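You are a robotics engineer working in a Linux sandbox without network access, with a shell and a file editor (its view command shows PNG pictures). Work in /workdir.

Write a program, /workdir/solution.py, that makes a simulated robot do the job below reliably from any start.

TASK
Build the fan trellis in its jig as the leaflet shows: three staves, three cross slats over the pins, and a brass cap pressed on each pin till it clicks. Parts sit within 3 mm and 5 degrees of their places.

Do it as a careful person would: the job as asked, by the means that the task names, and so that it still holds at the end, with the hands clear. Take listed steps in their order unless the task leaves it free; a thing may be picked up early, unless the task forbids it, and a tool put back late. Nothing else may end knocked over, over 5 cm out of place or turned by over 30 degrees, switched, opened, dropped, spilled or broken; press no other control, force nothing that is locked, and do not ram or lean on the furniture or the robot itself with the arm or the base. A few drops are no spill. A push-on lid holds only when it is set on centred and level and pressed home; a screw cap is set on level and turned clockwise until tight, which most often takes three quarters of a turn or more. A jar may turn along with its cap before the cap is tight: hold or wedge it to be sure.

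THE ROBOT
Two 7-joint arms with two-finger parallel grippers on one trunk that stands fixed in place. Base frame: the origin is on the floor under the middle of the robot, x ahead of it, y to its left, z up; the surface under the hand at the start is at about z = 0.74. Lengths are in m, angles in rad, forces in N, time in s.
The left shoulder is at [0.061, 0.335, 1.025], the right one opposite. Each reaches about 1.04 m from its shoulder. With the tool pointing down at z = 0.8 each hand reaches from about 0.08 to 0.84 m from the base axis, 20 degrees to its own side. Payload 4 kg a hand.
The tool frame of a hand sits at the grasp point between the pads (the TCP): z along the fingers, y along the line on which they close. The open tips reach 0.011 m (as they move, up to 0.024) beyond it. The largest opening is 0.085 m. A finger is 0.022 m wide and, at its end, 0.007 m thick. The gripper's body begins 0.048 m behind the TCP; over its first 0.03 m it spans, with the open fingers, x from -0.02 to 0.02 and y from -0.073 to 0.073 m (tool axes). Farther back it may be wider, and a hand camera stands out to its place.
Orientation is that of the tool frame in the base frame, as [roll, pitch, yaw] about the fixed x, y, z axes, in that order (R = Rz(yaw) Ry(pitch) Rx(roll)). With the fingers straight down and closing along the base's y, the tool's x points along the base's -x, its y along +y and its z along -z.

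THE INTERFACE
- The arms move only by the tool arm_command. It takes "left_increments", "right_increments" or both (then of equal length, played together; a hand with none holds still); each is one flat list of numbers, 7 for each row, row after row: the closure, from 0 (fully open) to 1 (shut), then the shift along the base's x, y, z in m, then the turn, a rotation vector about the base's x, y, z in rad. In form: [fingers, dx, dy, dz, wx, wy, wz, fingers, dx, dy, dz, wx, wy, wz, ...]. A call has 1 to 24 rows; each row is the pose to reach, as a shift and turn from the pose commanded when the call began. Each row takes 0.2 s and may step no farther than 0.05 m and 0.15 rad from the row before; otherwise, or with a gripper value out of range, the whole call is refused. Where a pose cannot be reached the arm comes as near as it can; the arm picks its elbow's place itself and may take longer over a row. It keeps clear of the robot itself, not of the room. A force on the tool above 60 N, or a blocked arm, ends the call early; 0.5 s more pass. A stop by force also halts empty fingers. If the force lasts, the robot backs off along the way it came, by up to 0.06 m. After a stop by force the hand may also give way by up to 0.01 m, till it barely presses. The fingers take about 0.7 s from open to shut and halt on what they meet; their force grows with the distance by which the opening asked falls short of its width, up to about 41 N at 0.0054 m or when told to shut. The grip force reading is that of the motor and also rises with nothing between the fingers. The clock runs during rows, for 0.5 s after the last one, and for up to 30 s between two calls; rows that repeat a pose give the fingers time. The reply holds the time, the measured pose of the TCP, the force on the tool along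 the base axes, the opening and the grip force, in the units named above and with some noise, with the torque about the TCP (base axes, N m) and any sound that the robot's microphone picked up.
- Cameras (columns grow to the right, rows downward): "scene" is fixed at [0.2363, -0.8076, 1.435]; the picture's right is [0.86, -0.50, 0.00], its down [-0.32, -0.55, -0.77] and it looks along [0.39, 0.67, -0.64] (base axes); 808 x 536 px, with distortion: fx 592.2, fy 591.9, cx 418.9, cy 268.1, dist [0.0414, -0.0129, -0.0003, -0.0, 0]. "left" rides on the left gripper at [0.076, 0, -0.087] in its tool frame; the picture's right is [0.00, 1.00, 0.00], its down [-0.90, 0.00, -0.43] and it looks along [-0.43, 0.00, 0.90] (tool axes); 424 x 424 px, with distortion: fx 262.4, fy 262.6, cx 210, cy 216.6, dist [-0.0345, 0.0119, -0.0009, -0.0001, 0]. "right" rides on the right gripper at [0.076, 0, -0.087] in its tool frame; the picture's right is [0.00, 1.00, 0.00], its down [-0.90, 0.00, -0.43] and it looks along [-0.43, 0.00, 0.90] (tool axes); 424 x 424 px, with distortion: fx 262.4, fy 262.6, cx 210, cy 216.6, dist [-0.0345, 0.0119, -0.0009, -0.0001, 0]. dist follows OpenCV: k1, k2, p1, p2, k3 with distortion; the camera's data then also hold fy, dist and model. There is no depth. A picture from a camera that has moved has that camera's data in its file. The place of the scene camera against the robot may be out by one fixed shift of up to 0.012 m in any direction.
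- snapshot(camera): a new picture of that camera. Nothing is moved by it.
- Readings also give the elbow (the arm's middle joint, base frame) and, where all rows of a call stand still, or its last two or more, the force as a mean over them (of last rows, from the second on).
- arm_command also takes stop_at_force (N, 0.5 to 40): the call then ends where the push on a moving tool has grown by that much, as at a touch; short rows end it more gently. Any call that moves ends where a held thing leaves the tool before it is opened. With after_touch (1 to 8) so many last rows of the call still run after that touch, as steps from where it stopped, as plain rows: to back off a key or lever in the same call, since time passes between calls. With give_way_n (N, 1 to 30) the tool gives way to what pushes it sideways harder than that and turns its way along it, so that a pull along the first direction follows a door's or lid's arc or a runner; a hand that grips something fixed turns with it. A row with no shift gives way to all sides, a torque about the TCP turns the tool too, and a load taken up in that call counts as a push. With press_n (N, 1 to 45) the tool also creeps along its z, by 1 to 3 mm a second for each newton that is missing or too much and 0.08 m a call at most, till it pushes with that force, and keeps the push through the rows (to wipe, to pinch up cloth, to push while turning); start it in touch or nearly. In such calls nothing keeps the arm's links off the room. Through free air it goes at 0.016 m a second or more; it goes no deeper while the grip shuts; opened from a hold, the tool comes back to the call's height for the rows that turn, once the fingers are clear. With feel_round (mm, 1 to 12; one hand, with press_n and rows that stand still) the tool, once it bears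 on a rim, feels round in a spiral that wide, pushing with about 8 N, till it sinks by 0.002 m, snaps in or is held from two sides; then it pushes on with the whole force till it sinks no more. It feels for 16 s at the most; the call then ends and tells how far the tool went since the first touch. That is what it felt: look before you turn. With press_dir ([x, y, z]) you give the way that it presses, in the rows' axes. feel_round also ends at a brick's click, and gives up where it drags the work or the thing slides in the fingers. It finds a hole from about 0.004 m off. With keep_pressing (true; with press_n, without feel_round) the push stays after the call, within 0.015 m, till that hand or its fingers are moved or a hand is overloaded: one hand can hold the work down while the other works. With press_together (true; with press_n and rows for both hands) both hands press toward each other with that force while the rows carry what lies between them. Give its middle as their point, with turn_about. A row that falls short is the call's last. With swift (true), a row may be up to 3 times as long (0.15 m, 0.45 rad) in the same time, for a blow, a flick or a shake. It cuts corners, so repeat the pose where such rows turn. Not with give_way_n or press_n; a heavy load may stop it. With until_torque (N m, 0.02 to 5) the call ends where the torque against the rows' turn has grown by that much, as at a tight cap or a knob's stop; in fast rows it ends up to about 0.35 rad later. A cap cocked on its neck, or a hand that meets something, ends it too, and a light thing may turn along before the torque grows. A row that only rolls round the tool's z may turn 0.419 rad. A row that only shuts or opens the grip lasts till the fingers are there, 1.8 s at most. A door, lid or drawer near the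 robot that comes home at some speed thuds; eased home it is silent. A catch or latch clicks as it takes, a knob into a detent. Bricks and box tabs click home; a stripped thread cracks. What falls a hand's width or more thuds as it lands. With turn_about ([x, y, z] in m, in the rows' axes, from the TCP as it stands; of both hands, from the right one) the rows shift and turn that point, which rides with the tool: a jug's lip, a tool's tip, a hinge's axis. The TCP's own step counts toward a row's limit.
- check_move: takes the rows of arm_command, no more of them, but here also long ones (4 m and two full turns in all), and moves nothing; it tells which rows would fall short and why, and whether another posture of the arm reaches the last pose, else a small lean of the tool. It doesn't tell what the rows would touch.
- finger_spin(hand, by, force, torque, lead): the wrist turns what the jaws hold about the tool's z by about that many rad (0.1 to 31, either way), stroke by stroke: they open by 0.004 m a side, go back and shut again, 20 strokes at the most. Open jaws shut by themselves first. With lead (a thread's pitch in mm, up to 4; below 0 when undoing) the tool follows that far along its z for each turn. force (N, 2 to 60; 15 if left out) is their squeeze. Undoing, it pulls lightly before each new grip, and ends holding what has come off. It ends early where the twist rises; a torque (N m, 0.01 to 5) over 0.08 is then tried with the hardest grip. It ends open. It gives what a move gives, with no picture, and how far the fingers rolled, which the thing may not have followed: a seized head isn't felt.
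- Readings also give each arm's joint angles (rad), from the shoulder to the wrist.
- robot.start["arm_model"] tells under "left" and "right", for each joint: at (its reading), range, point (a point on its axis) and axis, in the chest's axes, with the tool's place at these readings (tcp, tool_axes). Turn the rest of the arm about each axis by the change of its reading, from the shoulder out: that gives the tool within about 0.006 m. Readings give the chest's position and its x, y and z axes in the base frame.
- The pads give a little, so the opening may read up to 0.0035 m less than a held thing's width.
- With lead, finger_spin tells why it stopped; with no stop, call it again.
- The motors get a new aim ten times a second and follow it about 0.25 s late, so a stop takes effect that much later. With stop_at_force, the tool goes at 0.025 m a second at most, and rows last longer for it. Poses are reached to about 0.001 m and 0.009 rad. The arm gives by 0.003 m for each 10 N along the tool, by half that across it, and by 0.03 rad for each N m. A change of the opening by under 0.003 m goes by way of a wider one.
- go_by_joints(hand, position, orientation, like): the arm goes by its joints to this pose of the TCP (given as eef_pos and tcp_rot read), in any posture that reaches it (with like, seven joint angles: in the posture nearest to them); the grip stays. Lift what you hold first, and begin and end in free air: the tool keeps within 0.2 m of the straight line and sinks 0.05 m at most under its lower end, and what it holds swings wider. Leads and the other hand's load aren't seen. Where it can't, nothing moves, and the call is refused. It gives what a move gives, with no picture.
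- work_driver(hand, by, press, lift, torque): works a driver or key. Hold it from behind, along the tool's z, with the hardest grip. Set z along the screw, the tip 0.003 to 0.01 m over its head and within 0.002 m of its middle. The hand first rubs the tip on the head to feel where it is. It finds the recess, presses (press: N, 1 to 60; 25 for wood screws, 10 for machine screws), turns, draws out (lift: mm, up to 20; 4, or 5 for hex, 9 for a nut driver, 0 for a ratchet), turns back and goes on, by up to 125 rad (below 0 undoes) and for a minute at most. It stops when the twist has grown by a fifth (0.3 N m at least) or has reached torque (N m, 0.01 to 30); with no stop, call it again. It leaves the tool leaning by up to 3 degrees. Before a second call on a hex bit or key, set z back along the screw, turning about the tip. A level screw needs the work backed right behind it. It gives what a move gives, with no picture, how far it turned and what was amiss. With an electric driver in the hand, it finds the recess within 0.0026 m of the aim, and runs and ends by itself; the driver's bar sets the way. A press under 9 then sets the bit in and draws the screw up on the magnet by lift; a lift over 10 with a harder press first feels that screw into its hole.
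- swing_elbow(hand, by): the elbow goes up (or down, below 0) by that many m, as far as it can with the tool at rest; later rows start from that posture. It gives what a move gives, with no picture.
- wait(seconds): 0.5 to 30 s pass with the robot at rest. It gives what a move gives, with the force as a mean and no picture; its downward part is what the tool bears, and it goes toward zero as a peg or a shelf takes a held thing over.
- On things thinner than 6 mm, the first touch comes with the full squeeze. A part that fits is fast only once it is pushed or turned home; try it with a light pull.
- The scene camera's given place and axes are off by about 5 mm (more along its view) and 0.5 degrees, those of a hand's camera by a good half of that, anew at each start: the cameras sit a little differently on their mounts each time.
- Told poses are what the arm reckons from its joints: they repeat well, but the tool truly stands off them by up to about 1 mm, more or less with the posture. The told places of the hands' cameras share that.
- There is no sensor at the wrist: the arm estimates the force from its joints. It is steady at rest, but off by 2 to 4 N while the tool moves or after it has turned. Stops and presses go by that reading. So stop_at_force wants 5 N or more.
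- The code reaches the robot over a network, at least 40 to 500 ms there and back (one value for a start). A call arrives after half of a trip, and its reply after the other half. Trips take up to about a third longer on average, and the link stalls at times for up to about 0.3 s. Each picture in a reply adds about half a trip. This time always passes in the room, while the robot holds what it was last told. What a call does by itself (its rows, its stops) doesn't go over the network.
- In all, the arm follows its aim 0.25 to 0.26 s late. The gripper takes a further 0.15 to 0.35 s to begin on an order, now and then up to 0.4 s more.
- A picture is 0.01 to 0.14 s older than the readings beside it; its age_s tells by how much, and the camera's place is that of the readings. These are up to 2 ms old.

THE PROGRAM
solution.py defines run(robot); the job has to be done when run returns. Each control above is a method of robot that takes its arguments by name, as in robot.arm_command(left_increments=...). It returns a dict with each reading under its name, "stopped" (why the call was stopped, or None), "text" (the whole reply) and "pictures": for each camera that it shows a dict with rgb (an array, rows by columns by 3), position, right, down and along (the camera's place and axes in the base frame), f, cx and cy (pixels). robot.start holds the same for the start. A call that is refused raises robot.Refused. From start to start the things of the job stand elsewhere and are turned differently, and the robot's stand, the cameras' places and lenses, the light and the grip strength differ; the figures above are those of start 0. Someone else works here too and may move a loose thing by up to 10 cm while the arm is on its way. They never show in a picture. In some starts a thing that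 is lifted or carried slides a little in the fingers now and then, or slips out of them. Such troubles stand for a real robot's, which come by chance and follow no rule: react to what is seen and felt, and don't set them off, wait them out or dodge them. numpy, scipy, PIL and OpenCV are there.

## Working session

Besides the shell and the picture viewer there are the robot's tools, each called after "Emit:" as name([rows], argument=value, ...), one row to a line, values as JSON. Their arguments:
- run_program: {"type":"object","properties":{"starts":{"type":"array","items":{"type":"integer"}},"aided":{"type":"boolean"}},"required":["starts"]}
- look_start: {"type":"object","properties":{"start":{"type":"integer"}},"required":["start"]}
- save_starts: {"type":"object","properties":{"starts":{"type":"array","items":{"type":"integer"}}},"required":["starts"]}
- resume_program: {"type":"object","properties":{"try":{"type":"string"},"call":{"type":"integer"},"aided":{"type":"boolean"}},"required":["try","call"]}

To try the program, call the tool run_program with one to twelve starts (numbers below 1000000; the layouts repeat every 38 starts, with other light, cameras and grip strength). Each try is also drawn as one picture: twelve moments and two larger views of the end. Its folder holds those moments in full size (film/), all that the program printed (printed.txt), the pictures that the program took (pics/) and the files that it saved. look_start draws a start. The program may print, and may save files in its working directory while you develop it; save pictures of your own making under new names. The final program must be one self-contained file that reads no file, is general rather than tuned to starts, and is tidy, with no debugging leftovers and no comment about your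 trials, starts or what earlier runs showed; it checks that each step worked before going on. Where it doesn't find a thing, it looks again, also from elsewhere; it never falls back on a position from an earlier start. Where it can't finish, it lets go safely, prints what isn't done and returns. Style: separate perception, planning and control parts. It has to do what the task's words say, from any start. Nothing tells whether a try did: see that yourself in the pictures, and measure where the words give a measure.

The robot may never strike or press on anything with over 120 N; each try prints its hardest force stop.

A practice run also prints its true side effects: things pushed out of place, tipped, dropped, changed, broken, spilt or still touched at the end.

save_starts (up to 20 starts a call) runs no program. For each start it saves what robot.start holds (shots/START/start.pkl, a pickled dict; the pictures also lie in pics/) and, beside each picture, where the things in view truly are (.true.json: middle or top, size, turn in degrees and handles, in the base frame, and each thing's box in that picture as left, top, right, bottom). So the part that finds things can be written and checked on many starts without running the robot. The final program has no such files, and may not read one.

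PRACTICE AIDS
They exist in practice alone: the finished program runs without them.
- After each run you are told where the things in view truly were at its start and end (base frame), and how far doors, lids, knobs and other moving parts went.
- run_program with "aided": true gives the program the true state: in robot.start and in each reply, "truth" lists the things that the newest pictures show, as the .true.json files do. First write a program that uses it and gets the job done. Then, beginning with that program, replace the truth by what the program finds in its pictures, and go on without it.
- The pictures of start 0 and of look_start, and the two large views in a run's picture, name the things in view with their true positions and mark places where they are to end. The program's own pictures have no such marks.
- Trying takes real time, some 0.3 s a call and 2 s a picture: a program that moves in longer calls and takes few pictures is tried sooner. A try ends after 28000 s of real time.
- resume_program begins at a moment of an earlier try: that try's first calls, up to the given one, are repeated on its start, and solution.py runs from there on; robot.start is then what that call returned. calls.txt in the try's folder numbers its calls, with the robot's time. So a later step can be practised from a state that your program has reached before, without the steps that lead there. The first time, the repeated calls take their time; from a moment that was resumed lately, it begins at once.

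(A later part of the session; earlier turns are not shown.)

View /workdir/dev/a.png

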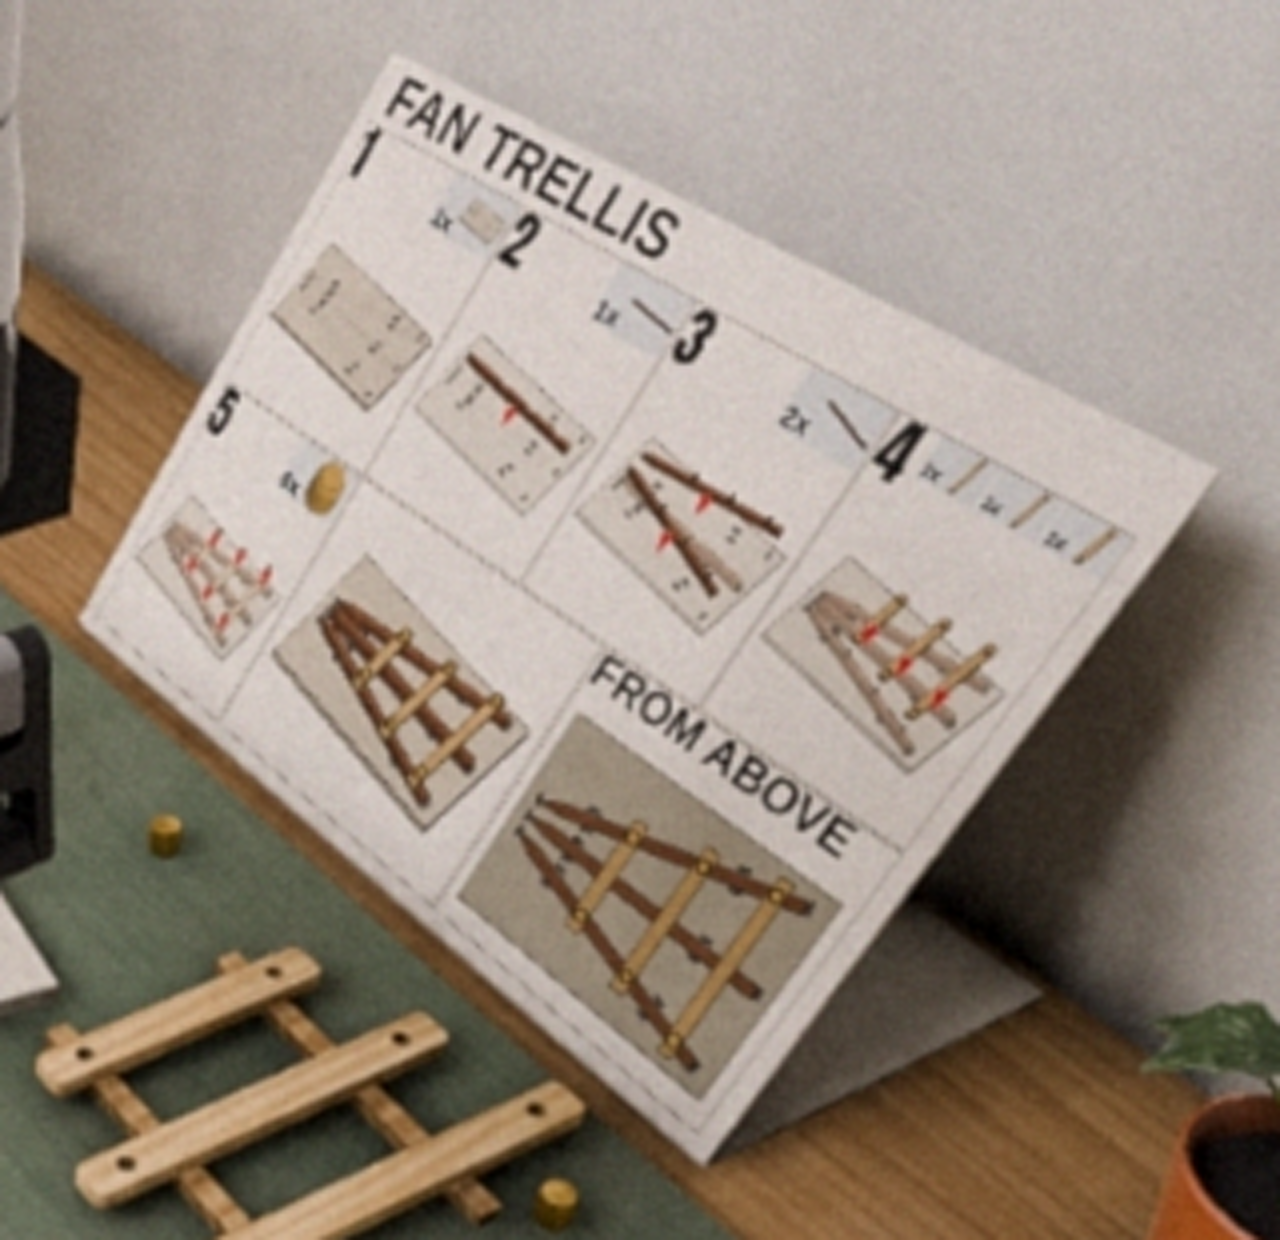

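View /workdir/dev/b.png

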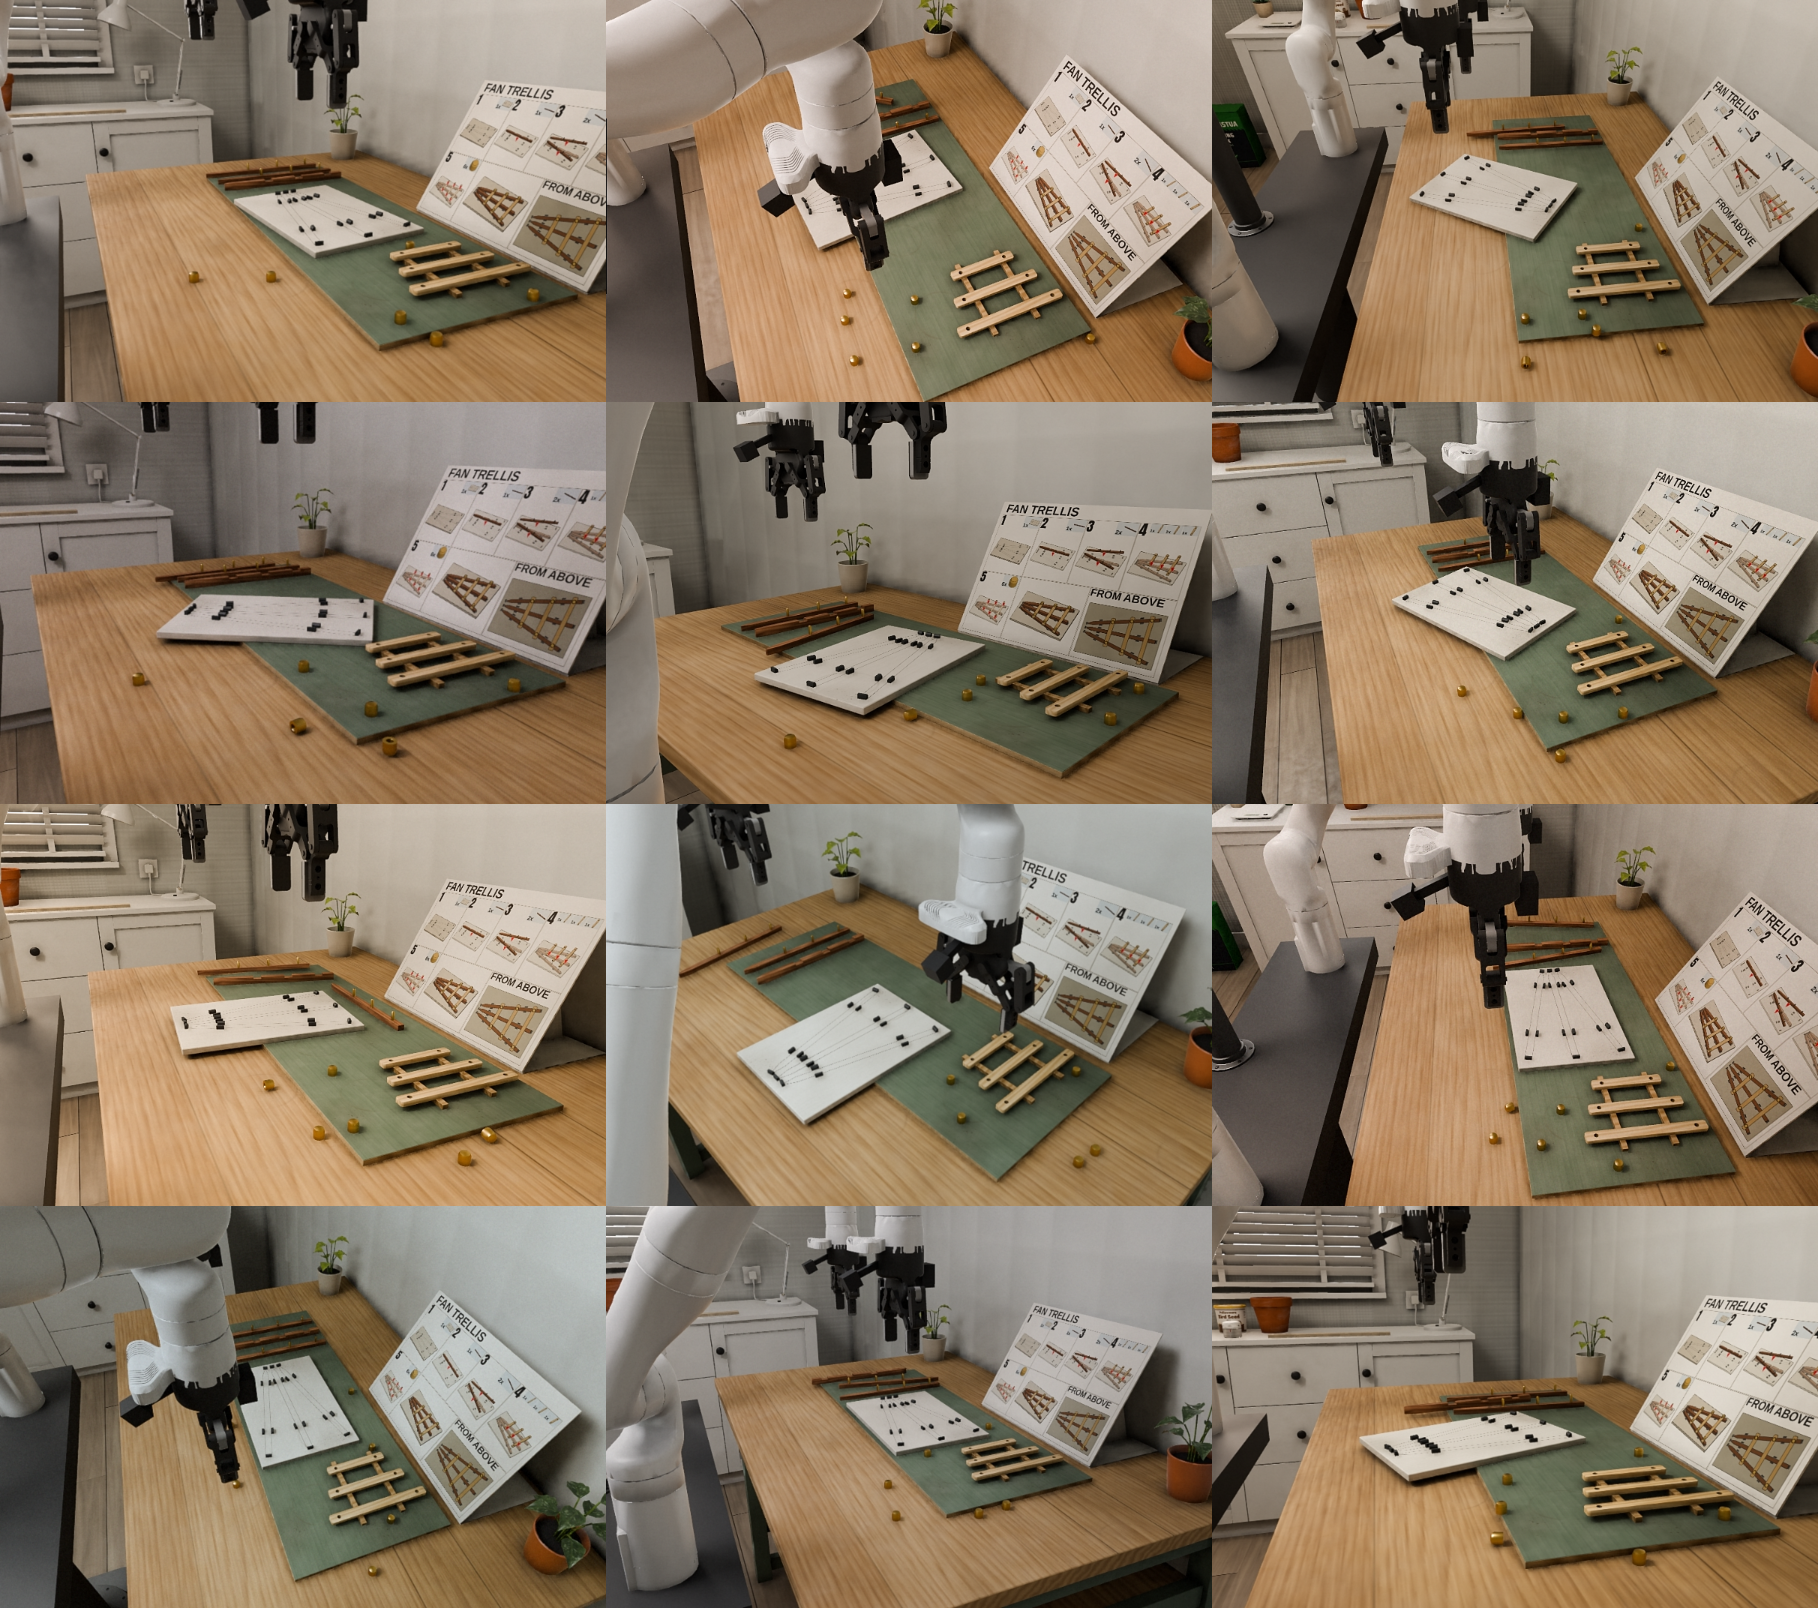

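```bash
cd /workdir; cat > dev/ov.py <<'E'
import json,cv2,numpy as np
def truth(s):
    th={}
    for c in ['scene','left','right']:
        for t in json.load(open(f'/workdir/shots/{s}/pics/000_{c}.true.json'))['things']:
            th[(t['name'],tuple(t['centre']))]=t
    return list(th.values())
if __name__=='__main__':
  tiles=[]
  for s in range(38):
    T=truth(s)
    im=np.full((260,400,3),255,np.uint8)
    def P(x,y): return (int(200-y*330),int(260-(x-0.22)*330))
    o=f'{s}: '
    for t in sorted(T,key=lambda t:-t['size'][0]*t['size'][1]):
        a=np.radians(t['yaw']);c=np.array(t['centre'][:2]);sx,sy=t['size'][:2]
        u=np.array([np.cos(a),np.sin(a)]);v=np.array([-u[1],u[0]])
        pts=np.array([P(*(c+i*sx/2*u+j*sy/2*v)) for i,j in[(1,1),(1,-1),(-1,-1),(-1,1)]])
        n=t['name']
        col=(170,220,170) if 'board' in n else (200,200,200) if 'jig' in n else (0,0,160) if 'pinned' in n else (160,0,0) if 'notch' in n else (0,200,250) if 'slat' in n else ((0,120,0) if t['tilt']<20 else (0,0,255) if t['tilt']<130 else (255,0,255)) if 'cap' in n else (0,0,0)
        cv2.fillPoly(im,[pts],col)
        if 'jig' in n or 'stave' in n: cv2.circle(im,P(*(c+sx/2*u)),3,(0,0,0),-1)
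        if 'jig' in n or 'board' in n: o+=f"{n.split()[-1]} {t['centre'][:2]} {t['yaw']} t{t['tilt']} {t['foot_top_z']}; "
        elif 'cap' not in n and (t['tilt'] or 'stave' not in n and t['yaw']!=-90): o+=f"{n} tilt {t['tilt']} {t['yaw']}; "
    o+=' caps '+str([t['tilt'] for t in T if 'cap' in t['name']])+f' n={len(T)}'
    print(o)
    cv2.putText(im,str(s),(5,20),0,0.7,(0,0,0),2);cv2.rectangle(im,(0,0),(399,259),(0,0,0))
    tiles.append(im)
  tiles+=[tiles[0]*0]*2
  cv2.imwrite('dev/a.png',np.vstack([np.hstack(tiles[i:i+5]) for i in range(0,40,5)]))
E
python3 dev/ov.py
```

```text
0: board [0.66, -0.06] -90.0 t0 [0.74, 0.757]; jig [0.587, -0.062] 81.0 t0 [0.749, 0.768];  caps [0, 0, 0, 0, 0, 0] n=14
1: board [0.66, 0.04] -90.0 t0 [0.74, 0.757]; jig [0.632, 0.058] -84.0 t0 [0.749, 0.768];  caps [0, 0, 0, 0, 0, 0] n=14
2: board [0.66, 0.04] -90.0 t0 [0.74, 0.757]; jig [0.579, 0.111] 6.0 t0 [0.749, 0.768]; pinned stave tilt 5 -43.0;  caps [0, 0, 0, 0, 0, 0] n=14
3: board [0.66, 0.04] -90.0 t0 [0.74, 0.757]; jig [0.485, 0.046] 145.0 t2 [0.74, 0.776];  caps [0, 0, 90, 90, 0, 0] n=14
4: board [0.66, 0.04] -90.0 t0 [0.74, 0.757]; jig [0.59, 0.03] -34.0 t0 [0.749, 0.768];  caps [88, 0, 0, 180, 0, 0] n=14
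5: board [0.66, 0.04] -90.0 t0 [0.74, 0.757]; jig [0.581, 0.029] -170.0 t0 [0.749, 0.768];  caps [0, 90, 0, 0, 0, 0] n=14
6: board [0.71, -0.01] -90.0 t0 [0.74, 0.757]; jig [0.601, -0.009] 116.0 t0 [0.749, 0.768];  caps [0, 0, 0, 0, 0, 0] n=14
7: board [0.66, 0.04] -90.0 t0 [0.74, 0.757]; jig [0.537, 0.098] -4.0 t0 [0.749, 0.768]; pinned stave tilt 9 -21.0;  caps [90, 0, 0, 90, 0, 0] n=14
8: board [0.66, -0.01] -90.0 t0 [0.74, 0.757]; jig [0.525, -0.034] -1.0 t0 [0.749, 0.768];  caps [0, 0, 0, 0, 0, 0] n=14
9: board [0.66, 0.04] -90.0 t0 [0.74, 0.757]; jig [0.625, 0.04] -90.0 t0 [0.749, 0.768];  caps [0, 0, 0, 0, 0, 90] n=14
10: board [0.71, 0.09] -90.0 t0 [0.74, 0.757]; jig [0.675, 0.09] -90.0 t0 [0.749, 0.768];  caps [0, 0, 0, 0, 0, 0] n=14
11: board [0.66, 0.04] -90.0 t0 [0.74, 0.757]; jig [0.625, 0.04] -90.0 t0 [0.749, 0.768];  caps [0, 0, 0, 0, 0, 0] n=14
12: board [0.71, 0.09] -90.0 t0 [0.74, 0.757]; jig [0.566, 0.1] 19.0 t0 [0.749, 0.768];  caps [0, 88, 0, 0, 0, 0] n=14
13: board [0.71, 0.04] -90.0 t0 [0.74, 0.757]; jig [0.729, 0.024] -99.0 t0 [0.749, 0.768];  caps [0, 0, 0, 0, 0, 0] n=14
14: board [0.71, -0.06] -90.0 t0 [0.74, 0.757]; jig [0.653, -0.055] -90.0 t0 [0.749, 0.768];  caps [0, 0, 0, 0, 90, 0] n=14
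15: board [0.66, -0.01] -90.0 t0 [0.74, 0.757]; jig [0.555, -0.002] -2.0 t0 [0.749, 0.768];  caps [0, 0, 0, 0, 0, 0] n=14
16: board [0.66, 0.09] -90.0 t0 [0.74, 0.757]; jig [0.625, 0.09] -90.0 t0 [0.749, 0.768];  caps [0, 0, 0, 0, 0, 0] n=14
17: board [0.71, -0.01] -90.0 t0 [0.74, 0.757]; jig [0.55, 0.027] -13.0 t3 [0.74, 0.777]; pinned stave tilt 7 23.0;  caps [0, 90, 0, 0, 0, 0] n=14
18: board [0.71, 0.04] -90.0 t0 [0.74, 0.757]; jig [0.665, 0.027] 87.0 t0 [0.749, 0.768];  caps [0, 0, 0, 88, 0, 0] n=14
19: board [0.66, 0.14] -90.0 t0 [0.74, 0.757]; jig [0.564, 0.148] -102.0 t0 [0.749, 0.768];  caps [0, 0, 0, 0, 0, 0] n=14
20: board [0.66, 0.04] -90.0 t0 [0.74, 0.757]; jig [0.657, 0.009] 89.0 t0 [0.749, 0.768];  caps [0, 180, 0, 0, 0, 0] n=14
21: board [0.71, -0.01] -90.0 t0 [0.74, 0.757]; jig [0.603, 0.002] 145.0 t0 [0.749, 0.768]; pinned stave tilt 6 -26.0;  caps [0, 0, 180, 0, 0, 0] n=14
22: board [0.66, -0.06] -90.0 t0 [0.74, 0.757]; jig [0.495, -0.071] 8.0 t3 [0.74, 0.777];  caps [0, 0, 0, 0, 0, 0] n=14
23: board [0.66, -0.06] -90.0 t0 [0.74, 0.757]; jig [0.643, -0.076] 2.0 t0 [0.749, 0.768];  caps [0, 0, 0, 0, 0, 0] n=14
24: board [0.66, 0.04] -90.0 t0 [0.74, 0.757]; jig [0.602, 0.055] 165.0 t0 [0.749, 0.768];  caps [0, 0, 0, 0, 0, 0] n=14
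25: board [0.66, 0.14] -90.0 t0 [0.74, 0.757]; jig [0.544, 0.173] -163.0 t0 [0.749, 0.768];  caps [0, 0, 0, 0, 0, 0] n=14
26: board [0.71, 0.14] -90.0 t0 [0.74, 0.757]; jig [0.532, 0.14] 167.0 t2 [0.74, 0.776]; notched stave tilt 13 13.0;  caps [0, 0, 0, 0, 0, 0] n=14
27: board [0.66, 0.04] -90.0 t0 [0.74, 0.757]; jig [0.569, 0.075] -169.0 t0 [0.749, 0.768];  caps [0, 0, 0, 0, 0, 0] n=14
28: board [0.66, 0.04] -90.0 t0 [0.74, 0.757]; jig [0.678, 0.036] 78.0 t0 [0.749, 0.768]; notched stave tilt 14 -7.0;  caps [0, 0, 0, 0, 0, 0] n=14
29: board [0.66, 0.09] -90.0 t0 [0.74, 0.757]; jig [0.575, 0.033] 180.0 t0 [0.749, 0.768]; pinned stave tilt 9 14.0;  caps [0, 0, 0, 0, 0, 0] n=14
30: board [0.66, 0.04] -90.0 t0 [0.74, 0.757]; jig [0.578, 0.011] 21.0 t0 [0.749, 0.768];  caps [0, 154, 0, 0, 0, 0] n=14
31: board [0.71, 0.09] -90.0 t0 [0.74, 0.757]; jig [0.675, 0.09] -90.0 t0 [0.749, 0.768];  caps [0, 90, 0, 0, 0, 0] n=14
32: board [0.66, -0.06] -90.0 t0 [0.74, 0.757]; jig [0.622, -0.031] -173.0 t0 [0.749, 0.768]; silver flecked pothos tilt 0 90.0;  caps [0, 0, 0, 0, 0, 0] n=15
33: board [0.66, 0.04] -90.0 t0 [0.74, 0.757]; jig [0.625, 0.04] -90.0 t0 [0.749, 0.768];  caps [90, 0, 0, 0, 0, 0] n=14
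34: board [0.66, -0.06] -90.0 t0 [0.74, 0.757]; jig [0.473, -0.148] 0.0 t3 [0.74, 0.775];  caps [0, 0, 0, 0, 0, 0] n=14
35: board [0.66, -0.01] -90.0 t0 [0.74, 0.757]; jig [0.56, 0.027] 31.0 t0 [0.749, 0.768];  caps [0, 0, 0, 0, 0, 0] n=14
36: jig [0.535, -0.016] 14.0 t2 [0.74, 0.776];  caps [0, 0, 0, 0, 0, 0] n=13
37: board [0.71, 0.09] -90.0 t0 [0.74, 0.757]; jig [0.698, 0.107] -96.0 t0 [0.749, 0.768]; pinned stave tilt 6 -149.0;  caps [0, 0, 0, 0, 0, 0] n=14
```

View /workdir/dev/a.png

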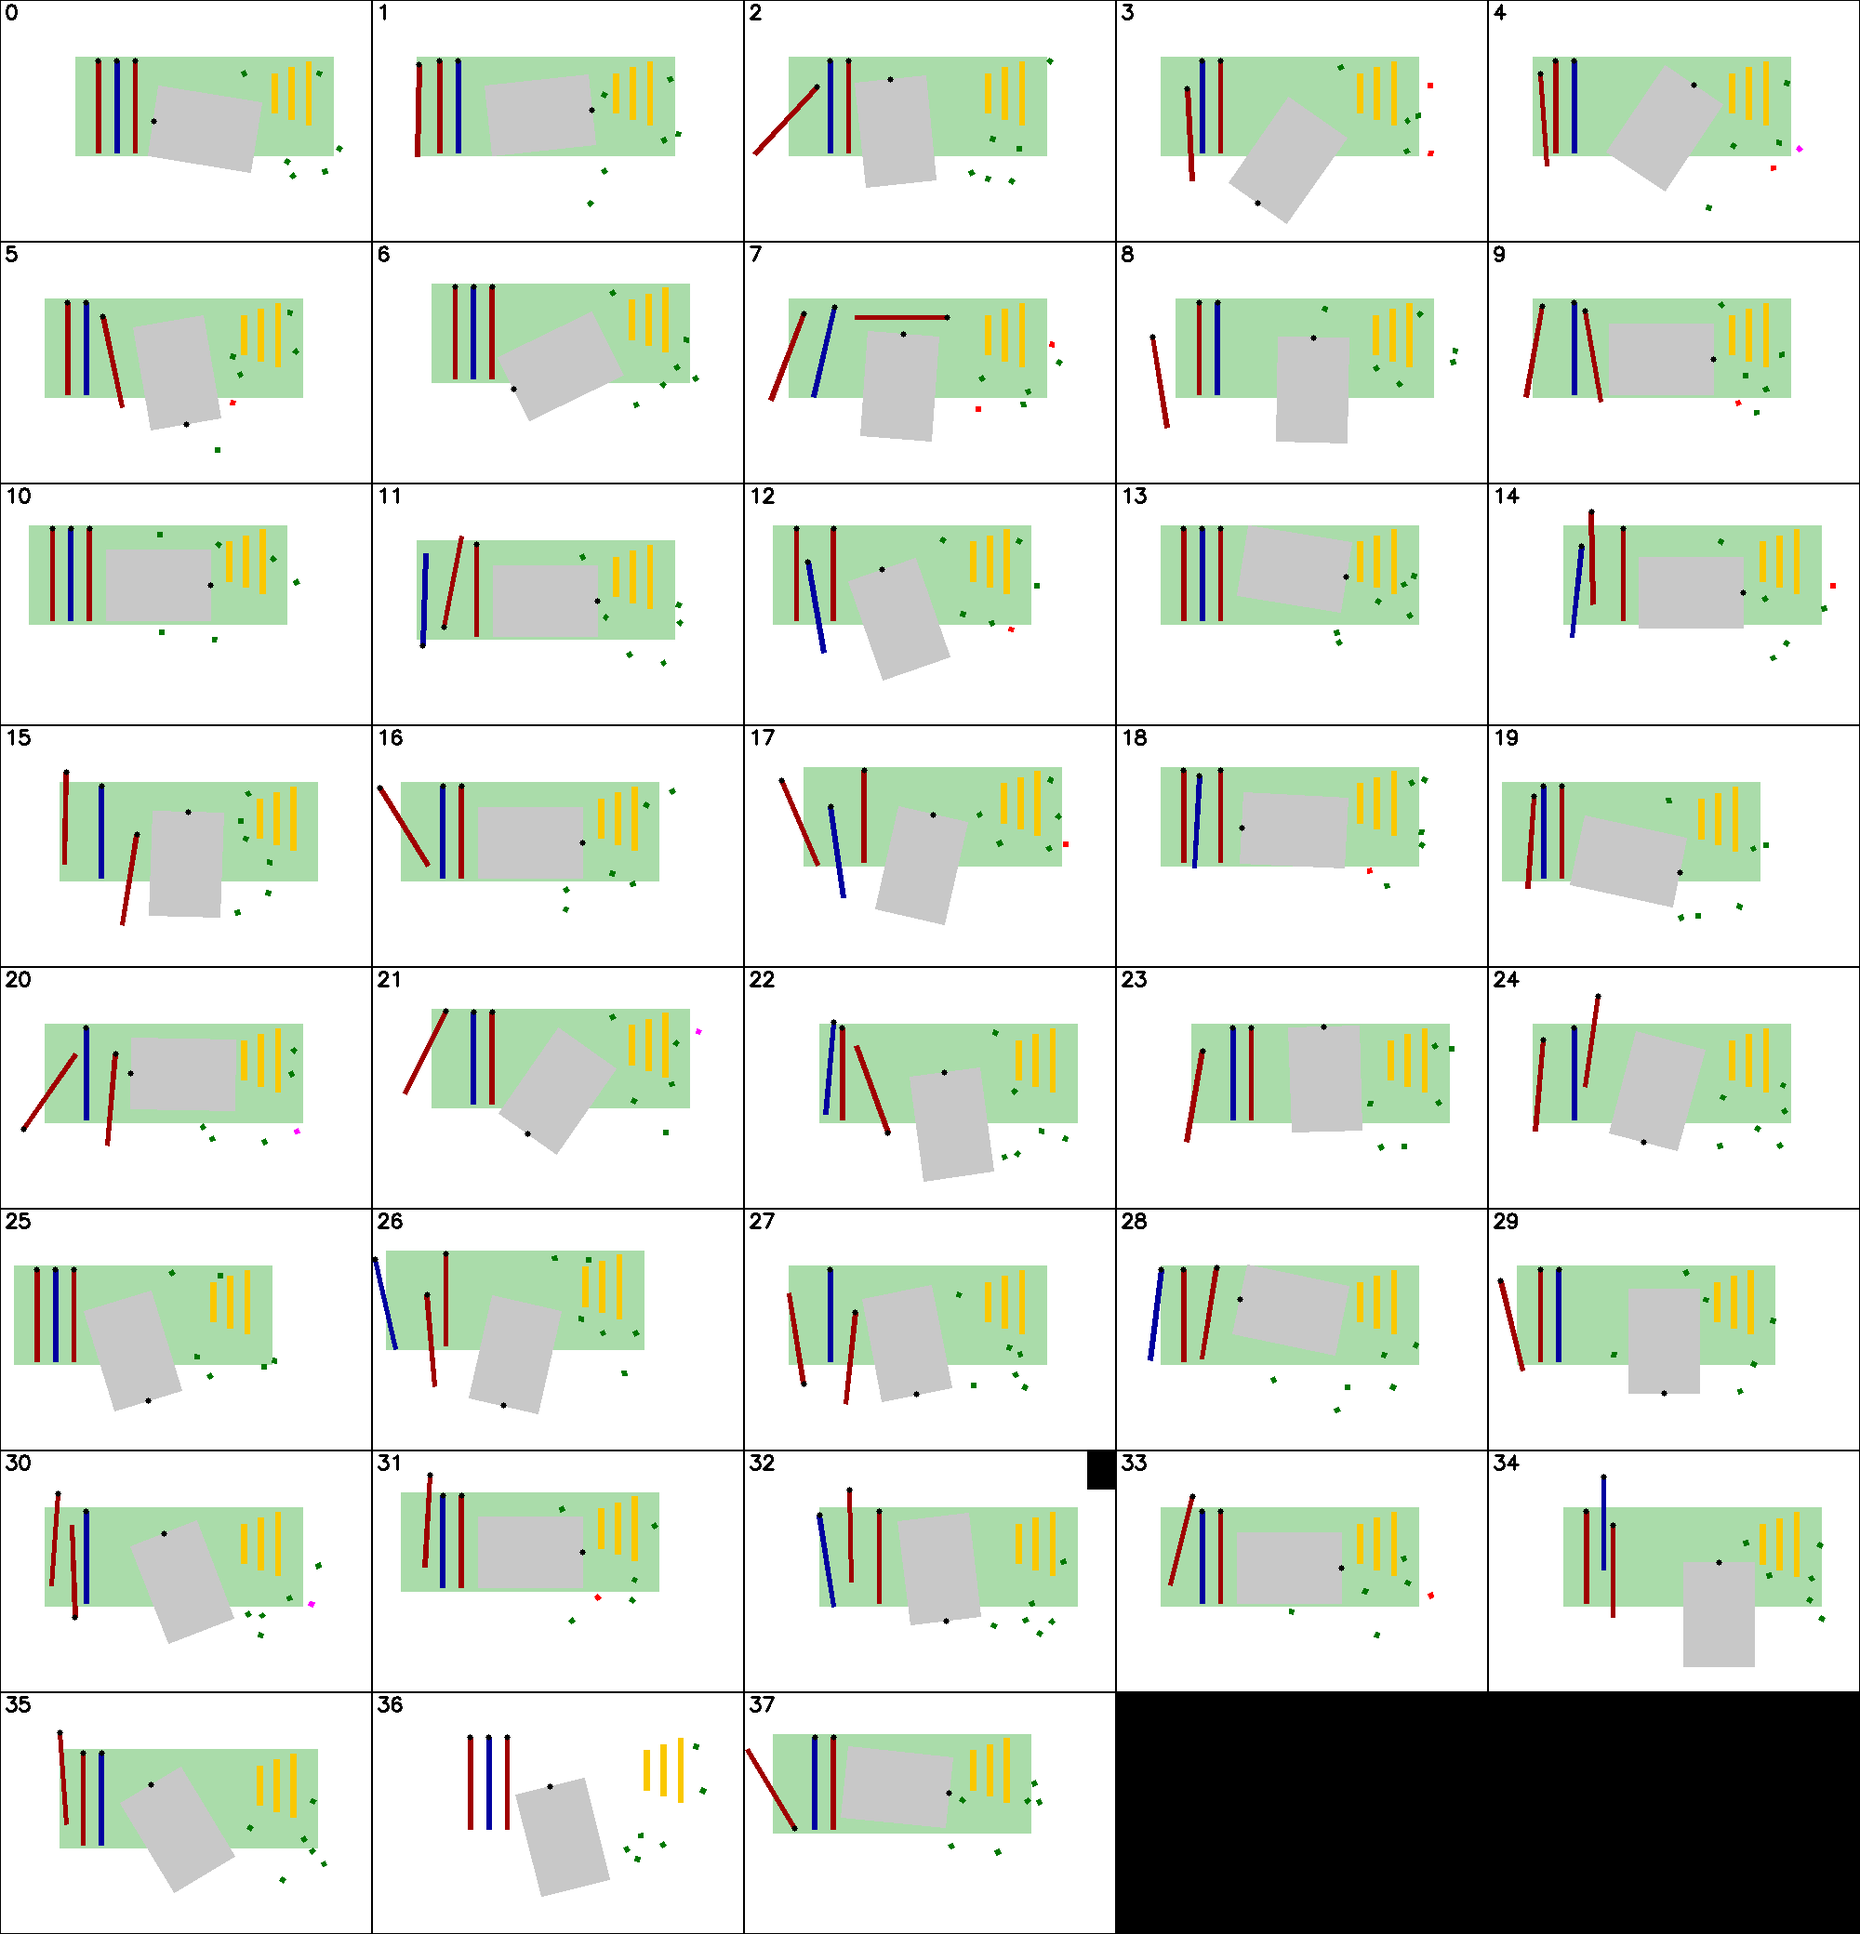

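```bash
cd /workdir; cat > solution.py <<'E'
import numpy as np, pickle, os, time
from scipy.spatial.transform import Rotation as Rot
def down(yaw=0,pitch=0):
    return Rot.from_euler('z',yaw).as_matrix()@np.diag([-1.,1,-1])@Rot.from_euler('y',pitch).as_matrix()
class Arm:
    def __init__(s,robot,h):
        s.r=robot;s.h=h;s.p=np.array(robot.start[h+'_eef_pos']);s.R=Rot.from_euler('xyz',robot.start[h+'_tcp_rot']).as_matrix();s.g=0
    def go(s,p,R,**kw):
        p=np.array(p,float);d=p-s.p;w=Rot.from_matrix(R@s.R.T).as_rotvec()
        n=int(max(np.linalg.norm(d)/0.045,np.linalg.norm(w)/0.14))+1
        if n>24:
            s.go(s.p+d/2,Rot.from_rotvec(w/2).as_matrix()@s.R);return s.go(p,R)
        rows=[]
        for i in range(1,n+1): rows+=[s.g,*(d*i/n),*(w*i/n)]
        t=time.time()
        r=s.r.arm_command(**{s.h+'_increments':[float(x) for x in rows]},**kw)
        s.p=p;s.R=R
        print(s.h,p,r[s.h+'_eef_pos'],r['stopped'],list(r['pictures']),r['time'],r[s.h+'_joint angles'],round(time.time()-t,2))
        return r
def run(robot):
    print(os.getcwd(),os.listdir('.'),os.path.exists('/workdir/dev'),dir(robot))
    print(robot.start['truth'])
    L=Arm(robot,'left');R=Arm(robot,'right')
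    out=[]
    def snap(h):
        t=time.time();r=robot.snapshot(camera=h);out.append(r);print('snap',time.time()-t)
    r=L.go([0.62,0.225,0.9],down(0,0.44));print(r['text'],r.keys());snap('left');print(out[-1]['text'])
    L.go([0.56,0.2,0.81],down(0,0.2));snap('left')
    L.go([0.73,0.2,0.81],down(0,0.2));snap('left')
    L.go([0.66,0.2,0.82],down(np.pi/2,-0.4));snap('left')
    L.go([0.56,0.2,0.80],down(np.pi/2,-0.4));snap('left')
    L.go([0.76,0.2,0.81],down(np.pi/2,-0.4));snap('left')
    L.go([0.5,0.4,0.95],down(0))
    R.go([0.70,-0.345,0.87],down(0,0.3));snap('right')
    R.go([0.475,-0.34,0.775],down(0,0));snap('right')
    R.go([0.475,-0.34,0.775],down(0,-0.6));snap('right')
    R.go([0.62,-0.06,0.92],down(0,0.44));snap('right')
    R.go([0.60,-0.16,0.81],down(0,0.2));snap('right')
    R.go([0.63,0.04,0.82],down(0,0.2));snap('right')
    R.go([0.76,-0.25,1.0],down(0,-0.3));snap('right')
    pickle.dump(out,open('out.pkl','wb'))
E
```

```text
(no output)
```

Emit:
run_program(starts=[0], aided=true)

```text
start 0: the program ran to its end; ended at 47 s after 27 calls; force stops 0; side effects: none; picture: runs/003_start0/film.png
truly, at the start (base frame, m): white trellis jig middle [0.587, -0.062, 0.759], turned 81.0 degrees; pinned stave middle [0.66, 0.165, 0.764], turned 0.0 degrees; pinned stave middle [0.66, 0.285, 0.764], turned 0.0 degrees; notched stave middle [0.66, 0.225, 0.757], turned 0.0 degrees; short cross slat middle [0.703, -0.29, 0.761], turned -90.0 degrees; medium cross slat middle [0.703, -0.345, 0.761], turned -90.0 degrees; long cross slat middle [0.703, -0.4, 0.761], turned -90.0 degrees; brass dome cap middle [0.769, -0.189, 0.756], turned 23.0 degrees; brass dome cap middle [0.768, -0.434, 0.756], turned -15.0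 degrees; brass dome cap middle [0.524, -0.499, 0.747], turned -39.0 degrees; brass dome cap middle [0.434, -0.349, 0.747], turned 129.0 degrees; brass dome cap middle [0.448, -0.454, 0.747], turned 103.0 degrees; brass dome cap middle [0.481, -0.33, 0.747], turned -36.0 degrees; trellis kit board middle [0.66, -0.06, 0.748], turned -90.0 degrees
truly, at the end (base frame, m): white trellis jig middle [0.587, -0.062, 0.759], turned 81.0 degrees; pinned stave middle [0.66, 0.165, 0.764], turned 0.0 degrees; pinned stave middle [0.66, 0.285, 0.764], turned 0.0 degrees; notched stave middle [0.66, 0.225, 0.757], turned 0.0 degrees; short cross slat middle [0.703, -0.29, 0.761], turned -90.0 degrees; medium cross slat middle [0.703, -0.345, 0.761], turned -90.0 degrees; long cross slat middle [0.703, -0.4, 0.761], turned -90.0 degrees; brass dome cap middle [0.769, -0.189, 0.756], turned 23.0 degrees; brass dome cap middle [0.768, -0.434, 0.756], turned -15.0 degrees; brass dome cap middle [0.524, -0.499, 0.747], turned -39.0 degrees; brass dome cap middle [0.434, -0.349, 0.747], turned 129.0 degrees; brass dome cap middle [0.448, -0.454, 0.747], turned 103.0 degrees; brass dome cap middle [0.481, -0.33, 0.747], turned -36.0 degrees; trellis leaflet middle [0.937, -0.23, 0.873], turned -90.0 degrees; trellis kit board middle [0.66, -0.06, 0.748], turned -90.0 degrees; silver flecked pothos middle [0.947, -0.584, 0.838], turned 90.0 degrees
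5, 1.436, -2.477]
right_elbow: [0.2242, -0.2242, 1.3979]
left joints allow a turn about the tool's z of: [0.175, -6.109]
chest position: [-0.0001, 0.0, 1.0246]
chest axes: [[1.0, 0.0, 0.0], [0.0, 1.0, 0.0], [0.0, 0.0, 1.0]] dict_keys(['stopped', 'text', 'time', 'left_eef_pos', 'left_tcp_rot', 'left_force', 'left_torque', 'left_finger_gap', 'left_finger_force', 'left_joint angles', 'left_elbow', 'right_eef_pos', 'right_tcp_rot', 'right_force', 'right_torque', 'right_finger_gap', 'right_finger_force', 'right_joint angles', 'right_elbow', "left joints allow a turn about the tool's z of", 'chest position', 'chest axes', 'truth', 'pictures'])
snap 1.5584828853607178
taken
left [0.56 0.2  0.81] [0.56, 0.1998, 0.811] None [] 4.0 [-0.072, 0.958, -0.602, 1.312, 0.45, 1.208, 2.571] 1.42
snap 1.0302321910858154
left [0.73 0.2  0.81] [0.7175, 0.2003, 0.8094] None [] 6.9 [0.175, 1.452, -0.525, 0.019, 0.485, 1.868, 2.944] 2.4
snap 1.7787179946899414
left [0.66 0.2  0.82] [0.6478, 0.2006, 0.8202] None [] 10.9 [0.412, 1.016, 0.023, 1.023, 0.37, 1.285, 1.033] 2.91
snap 1.3869707584381104
left [0.56 0.2  0.8 ] [0.5476, 0.2005, 0.8] None [] 12.9 [0.503, 0.857, 0.047, 1.47, 0.38, 1.033, 0.873] 1.3
snap 1.833425521850586
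left [0.76 0.2  0.81] [0.7476, 0.2001, 0.8094] None [] 16.1 [0.351, 1.452, 0.044, 0.056, 0.344, 1.763, 1.276] 2.71
snap 1.1187098026275635
left [0.5  0.4  0.95] [0.4877, 0.4001, 0.9499] None [] 20.8 [-0.67, 0.492, -0.742, 1.682, 0.365, 1.101, 2.969] 3.72
right [ 0.7   -0.345  0.87 ] [0.6912, -0.3472, 0.876] None [] 24.1 [0.026, 1.333, 1.134, 0.103, -1.091, 2.053, -3.063] 4.12
snap 1.138617753982544
right [ 0.475 -0.34   0.775] [0.4673, -0.3421, 0.7811] None [] 28.4 [0.733, 1.023, 1.271, 2.021, -1.166, 1.089, -2.033] 3.1
snap 1.5359086990356445
right [ 0.475 -0.34   0.775] [0.4669, -0.342, 0.781] None [] 31.0 [0.761, 1.077, 1.292, 2.534, -2.073, 1.15, -1.182] 1.96
snap 1.003974199295044
right [ 0.62 -0.06  0.92] [0.5992, -0.0865, 0.9132] None [] 38.6 [0.309, 1.241, -0.4, 0.253, -2.943, -2.049, -0.463] 5.46
snap 1.6552424430847168
right [ 0.6  -0.16  0.81] [0.5787, -0.1872, 0.8044] None [] 41.0 [-0.044, 0.997, -0.607, 1.244, -2.672, -1.22, -0.574] 1.57
snap 0.9337625503540039
right [0.63 0.04 0.82] [0.608, 0.0127, 0.8127] None [] 43.2 [0.374, 1.236, -0.604, 0.602, -2.681, -1.543, -0.695] 1.31
snap 0.9604673385620117
right [ 0.76 -0.25  1.  ] [0.7382, -0.276, 0.9939] None [] 46.3 [-0.183, 0.791, -0.639, 1.025, -2.583, -1.148, -0.384] 1.74
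snap 1.6698167324066162
```

```bash
cd /workdir; ls runs/003_start0 runs/003_start0/*/; head -c 900 runs/003_start0/printed.txt; echo; head -c 600 runs/003_start0/calls.txt; cat > dev/mont.py <<'E'
import sys,cv2,numpy as np
def mont(ims,cols=3,size=636,out='/workdir/dev/a.png'):
    ims=[cv2.resize(i,(size,int(size*i.shape[0]/i.shape[1])),interpolation=cv2.INTER_CUBIC) for i in ims]
    H=max(i.shape[0] for i in ims)
    ims=[np.pad(i,((0,H-i.shape[0]),(0,0),(0,0))) for i in ims]
    while len(ims)%cols: ims.append(ims[0]*0)
    cv2.imwrite(out,np.vstack([np.hstack(ims[i:i+cols]) for i in range(0,len(ims),cols)]))
if __name__=='__main__':
    ims=[]
    for f in sys.argv[4:]:
        i=cv2.imread(f);cv2.putText(i,f.split('/')[-1][:-4],(2,12),0,0.4,(255,0,255));ims.append(i)
    mont(ims,int(sys.argv[2]),int(sys.argv[3]),'/workdir/dev/'+sys.argv[1]+'.png')
E
python3 dev/mont.py a 3 636 $(ls runs/003_start0/pics/*left.png | tail -6);python3 dev/mont.py b 3 636 $(ls runs/003_start0/pics/*right.png | tail -7|head -6)
```

```text
runs/003_start0:
calls.txt
film
film.png
out.pkl
pics
printed.txt
solution.py

runs/003_start0/film/:
00_0s.png
01_7s.png
02_7s.png
03_13s.png
04_21s.png
05_21s.png
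06_28s.png
07_28s.png
08_39s.png
09_46s.png
10_46s.png
11_47s.png

runs/003_start0/pics/:
000_left.json
000_left.png
000_right.json
000_right.png
000_scene.json
000_scene.png
002_left.json
002_left.png
004_left.json
004_left.png
007_left.json
007_left.png
009_left.json
009_left.png
012_left.json
012_left.png
014_left.json
014_left.png
018_right.json
018_right.png
021_right.json
021_right.png
023_right.json
023_right.png
026_right.json
026_right.png
028_right.json
028_right.png
030_right.json
030_right.png
033_right.json
033_right.png
/workdir/runs/003_start0 ['.link', 'solution.py', 'printed.txt', 'pics'] True ['Refused', '__class__', '__delattr__', '__dict__', '__dir__', '__doc__', '__eq__', '__firstlineno__', '__format__', '__ge__', '__getattr__', '__getattribute__', '__getstate__', '__gt__', '__hash__', '__init__', '__init_subclass__', '__le__', '__lt__', '__module__', '__ne__', '__new__', '__reduce__', '__reduce_ex__', '__repr__', '__setattr__', '__sizeof__', '__static_attributes__', '__str__', '__subclasshook__', '__weakref__', '_answer', '_n', 'start']
[{'name': 'white trellis jig', 'centre': [0.587, -0.062, 0.759], 'size': [0.34, 0.23, 0.019], 'yaw': 81.0, 'tilt': 0, 'foot_top_z': [0.749, 0.768]}, {'name': 'pinned stave', 'centre': [0.66, 0.165, 0.764], 'size': [0.3, 0.014, 0.03], 'yaw': 0.0, 'tilt': 0, 'foot_top_z': [0.749, 0.779]}, {'name': 'pinned stave', 'centre': [0.66, 0.285, 0.764], 'size': [0.3, 0.014,
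1 1.8 s arm_command
2 2.1 s snapshot
3 4.0 s arm_command
4 4.2 s snapshot
5 6.9 s arm_command
6 7.3 s snapshot
7 10.9 s arm_command
8 11.2 s snapshot
9 12.9 s arm_command
10 13.3 s snapshot
11 16.1 s arm_command
12 16.4 s snapshot
13 20.8 s arm_command
14 24.1 s arm_command
15 24.4 s snapshot
16 28.4 s arm_command
17 28.8 s snapshot
18 31.0 s arm_command
19 31.3 s snapshot
20 38.6 s arm_command
21 39.0 s snapshot
22 41.0 s arm_command
23 41.3 s snapshot
24 43.2 s arm_command
25 43.5 s snapshot
26 46.3 s arm_command
27 46.6 s snapshot
```

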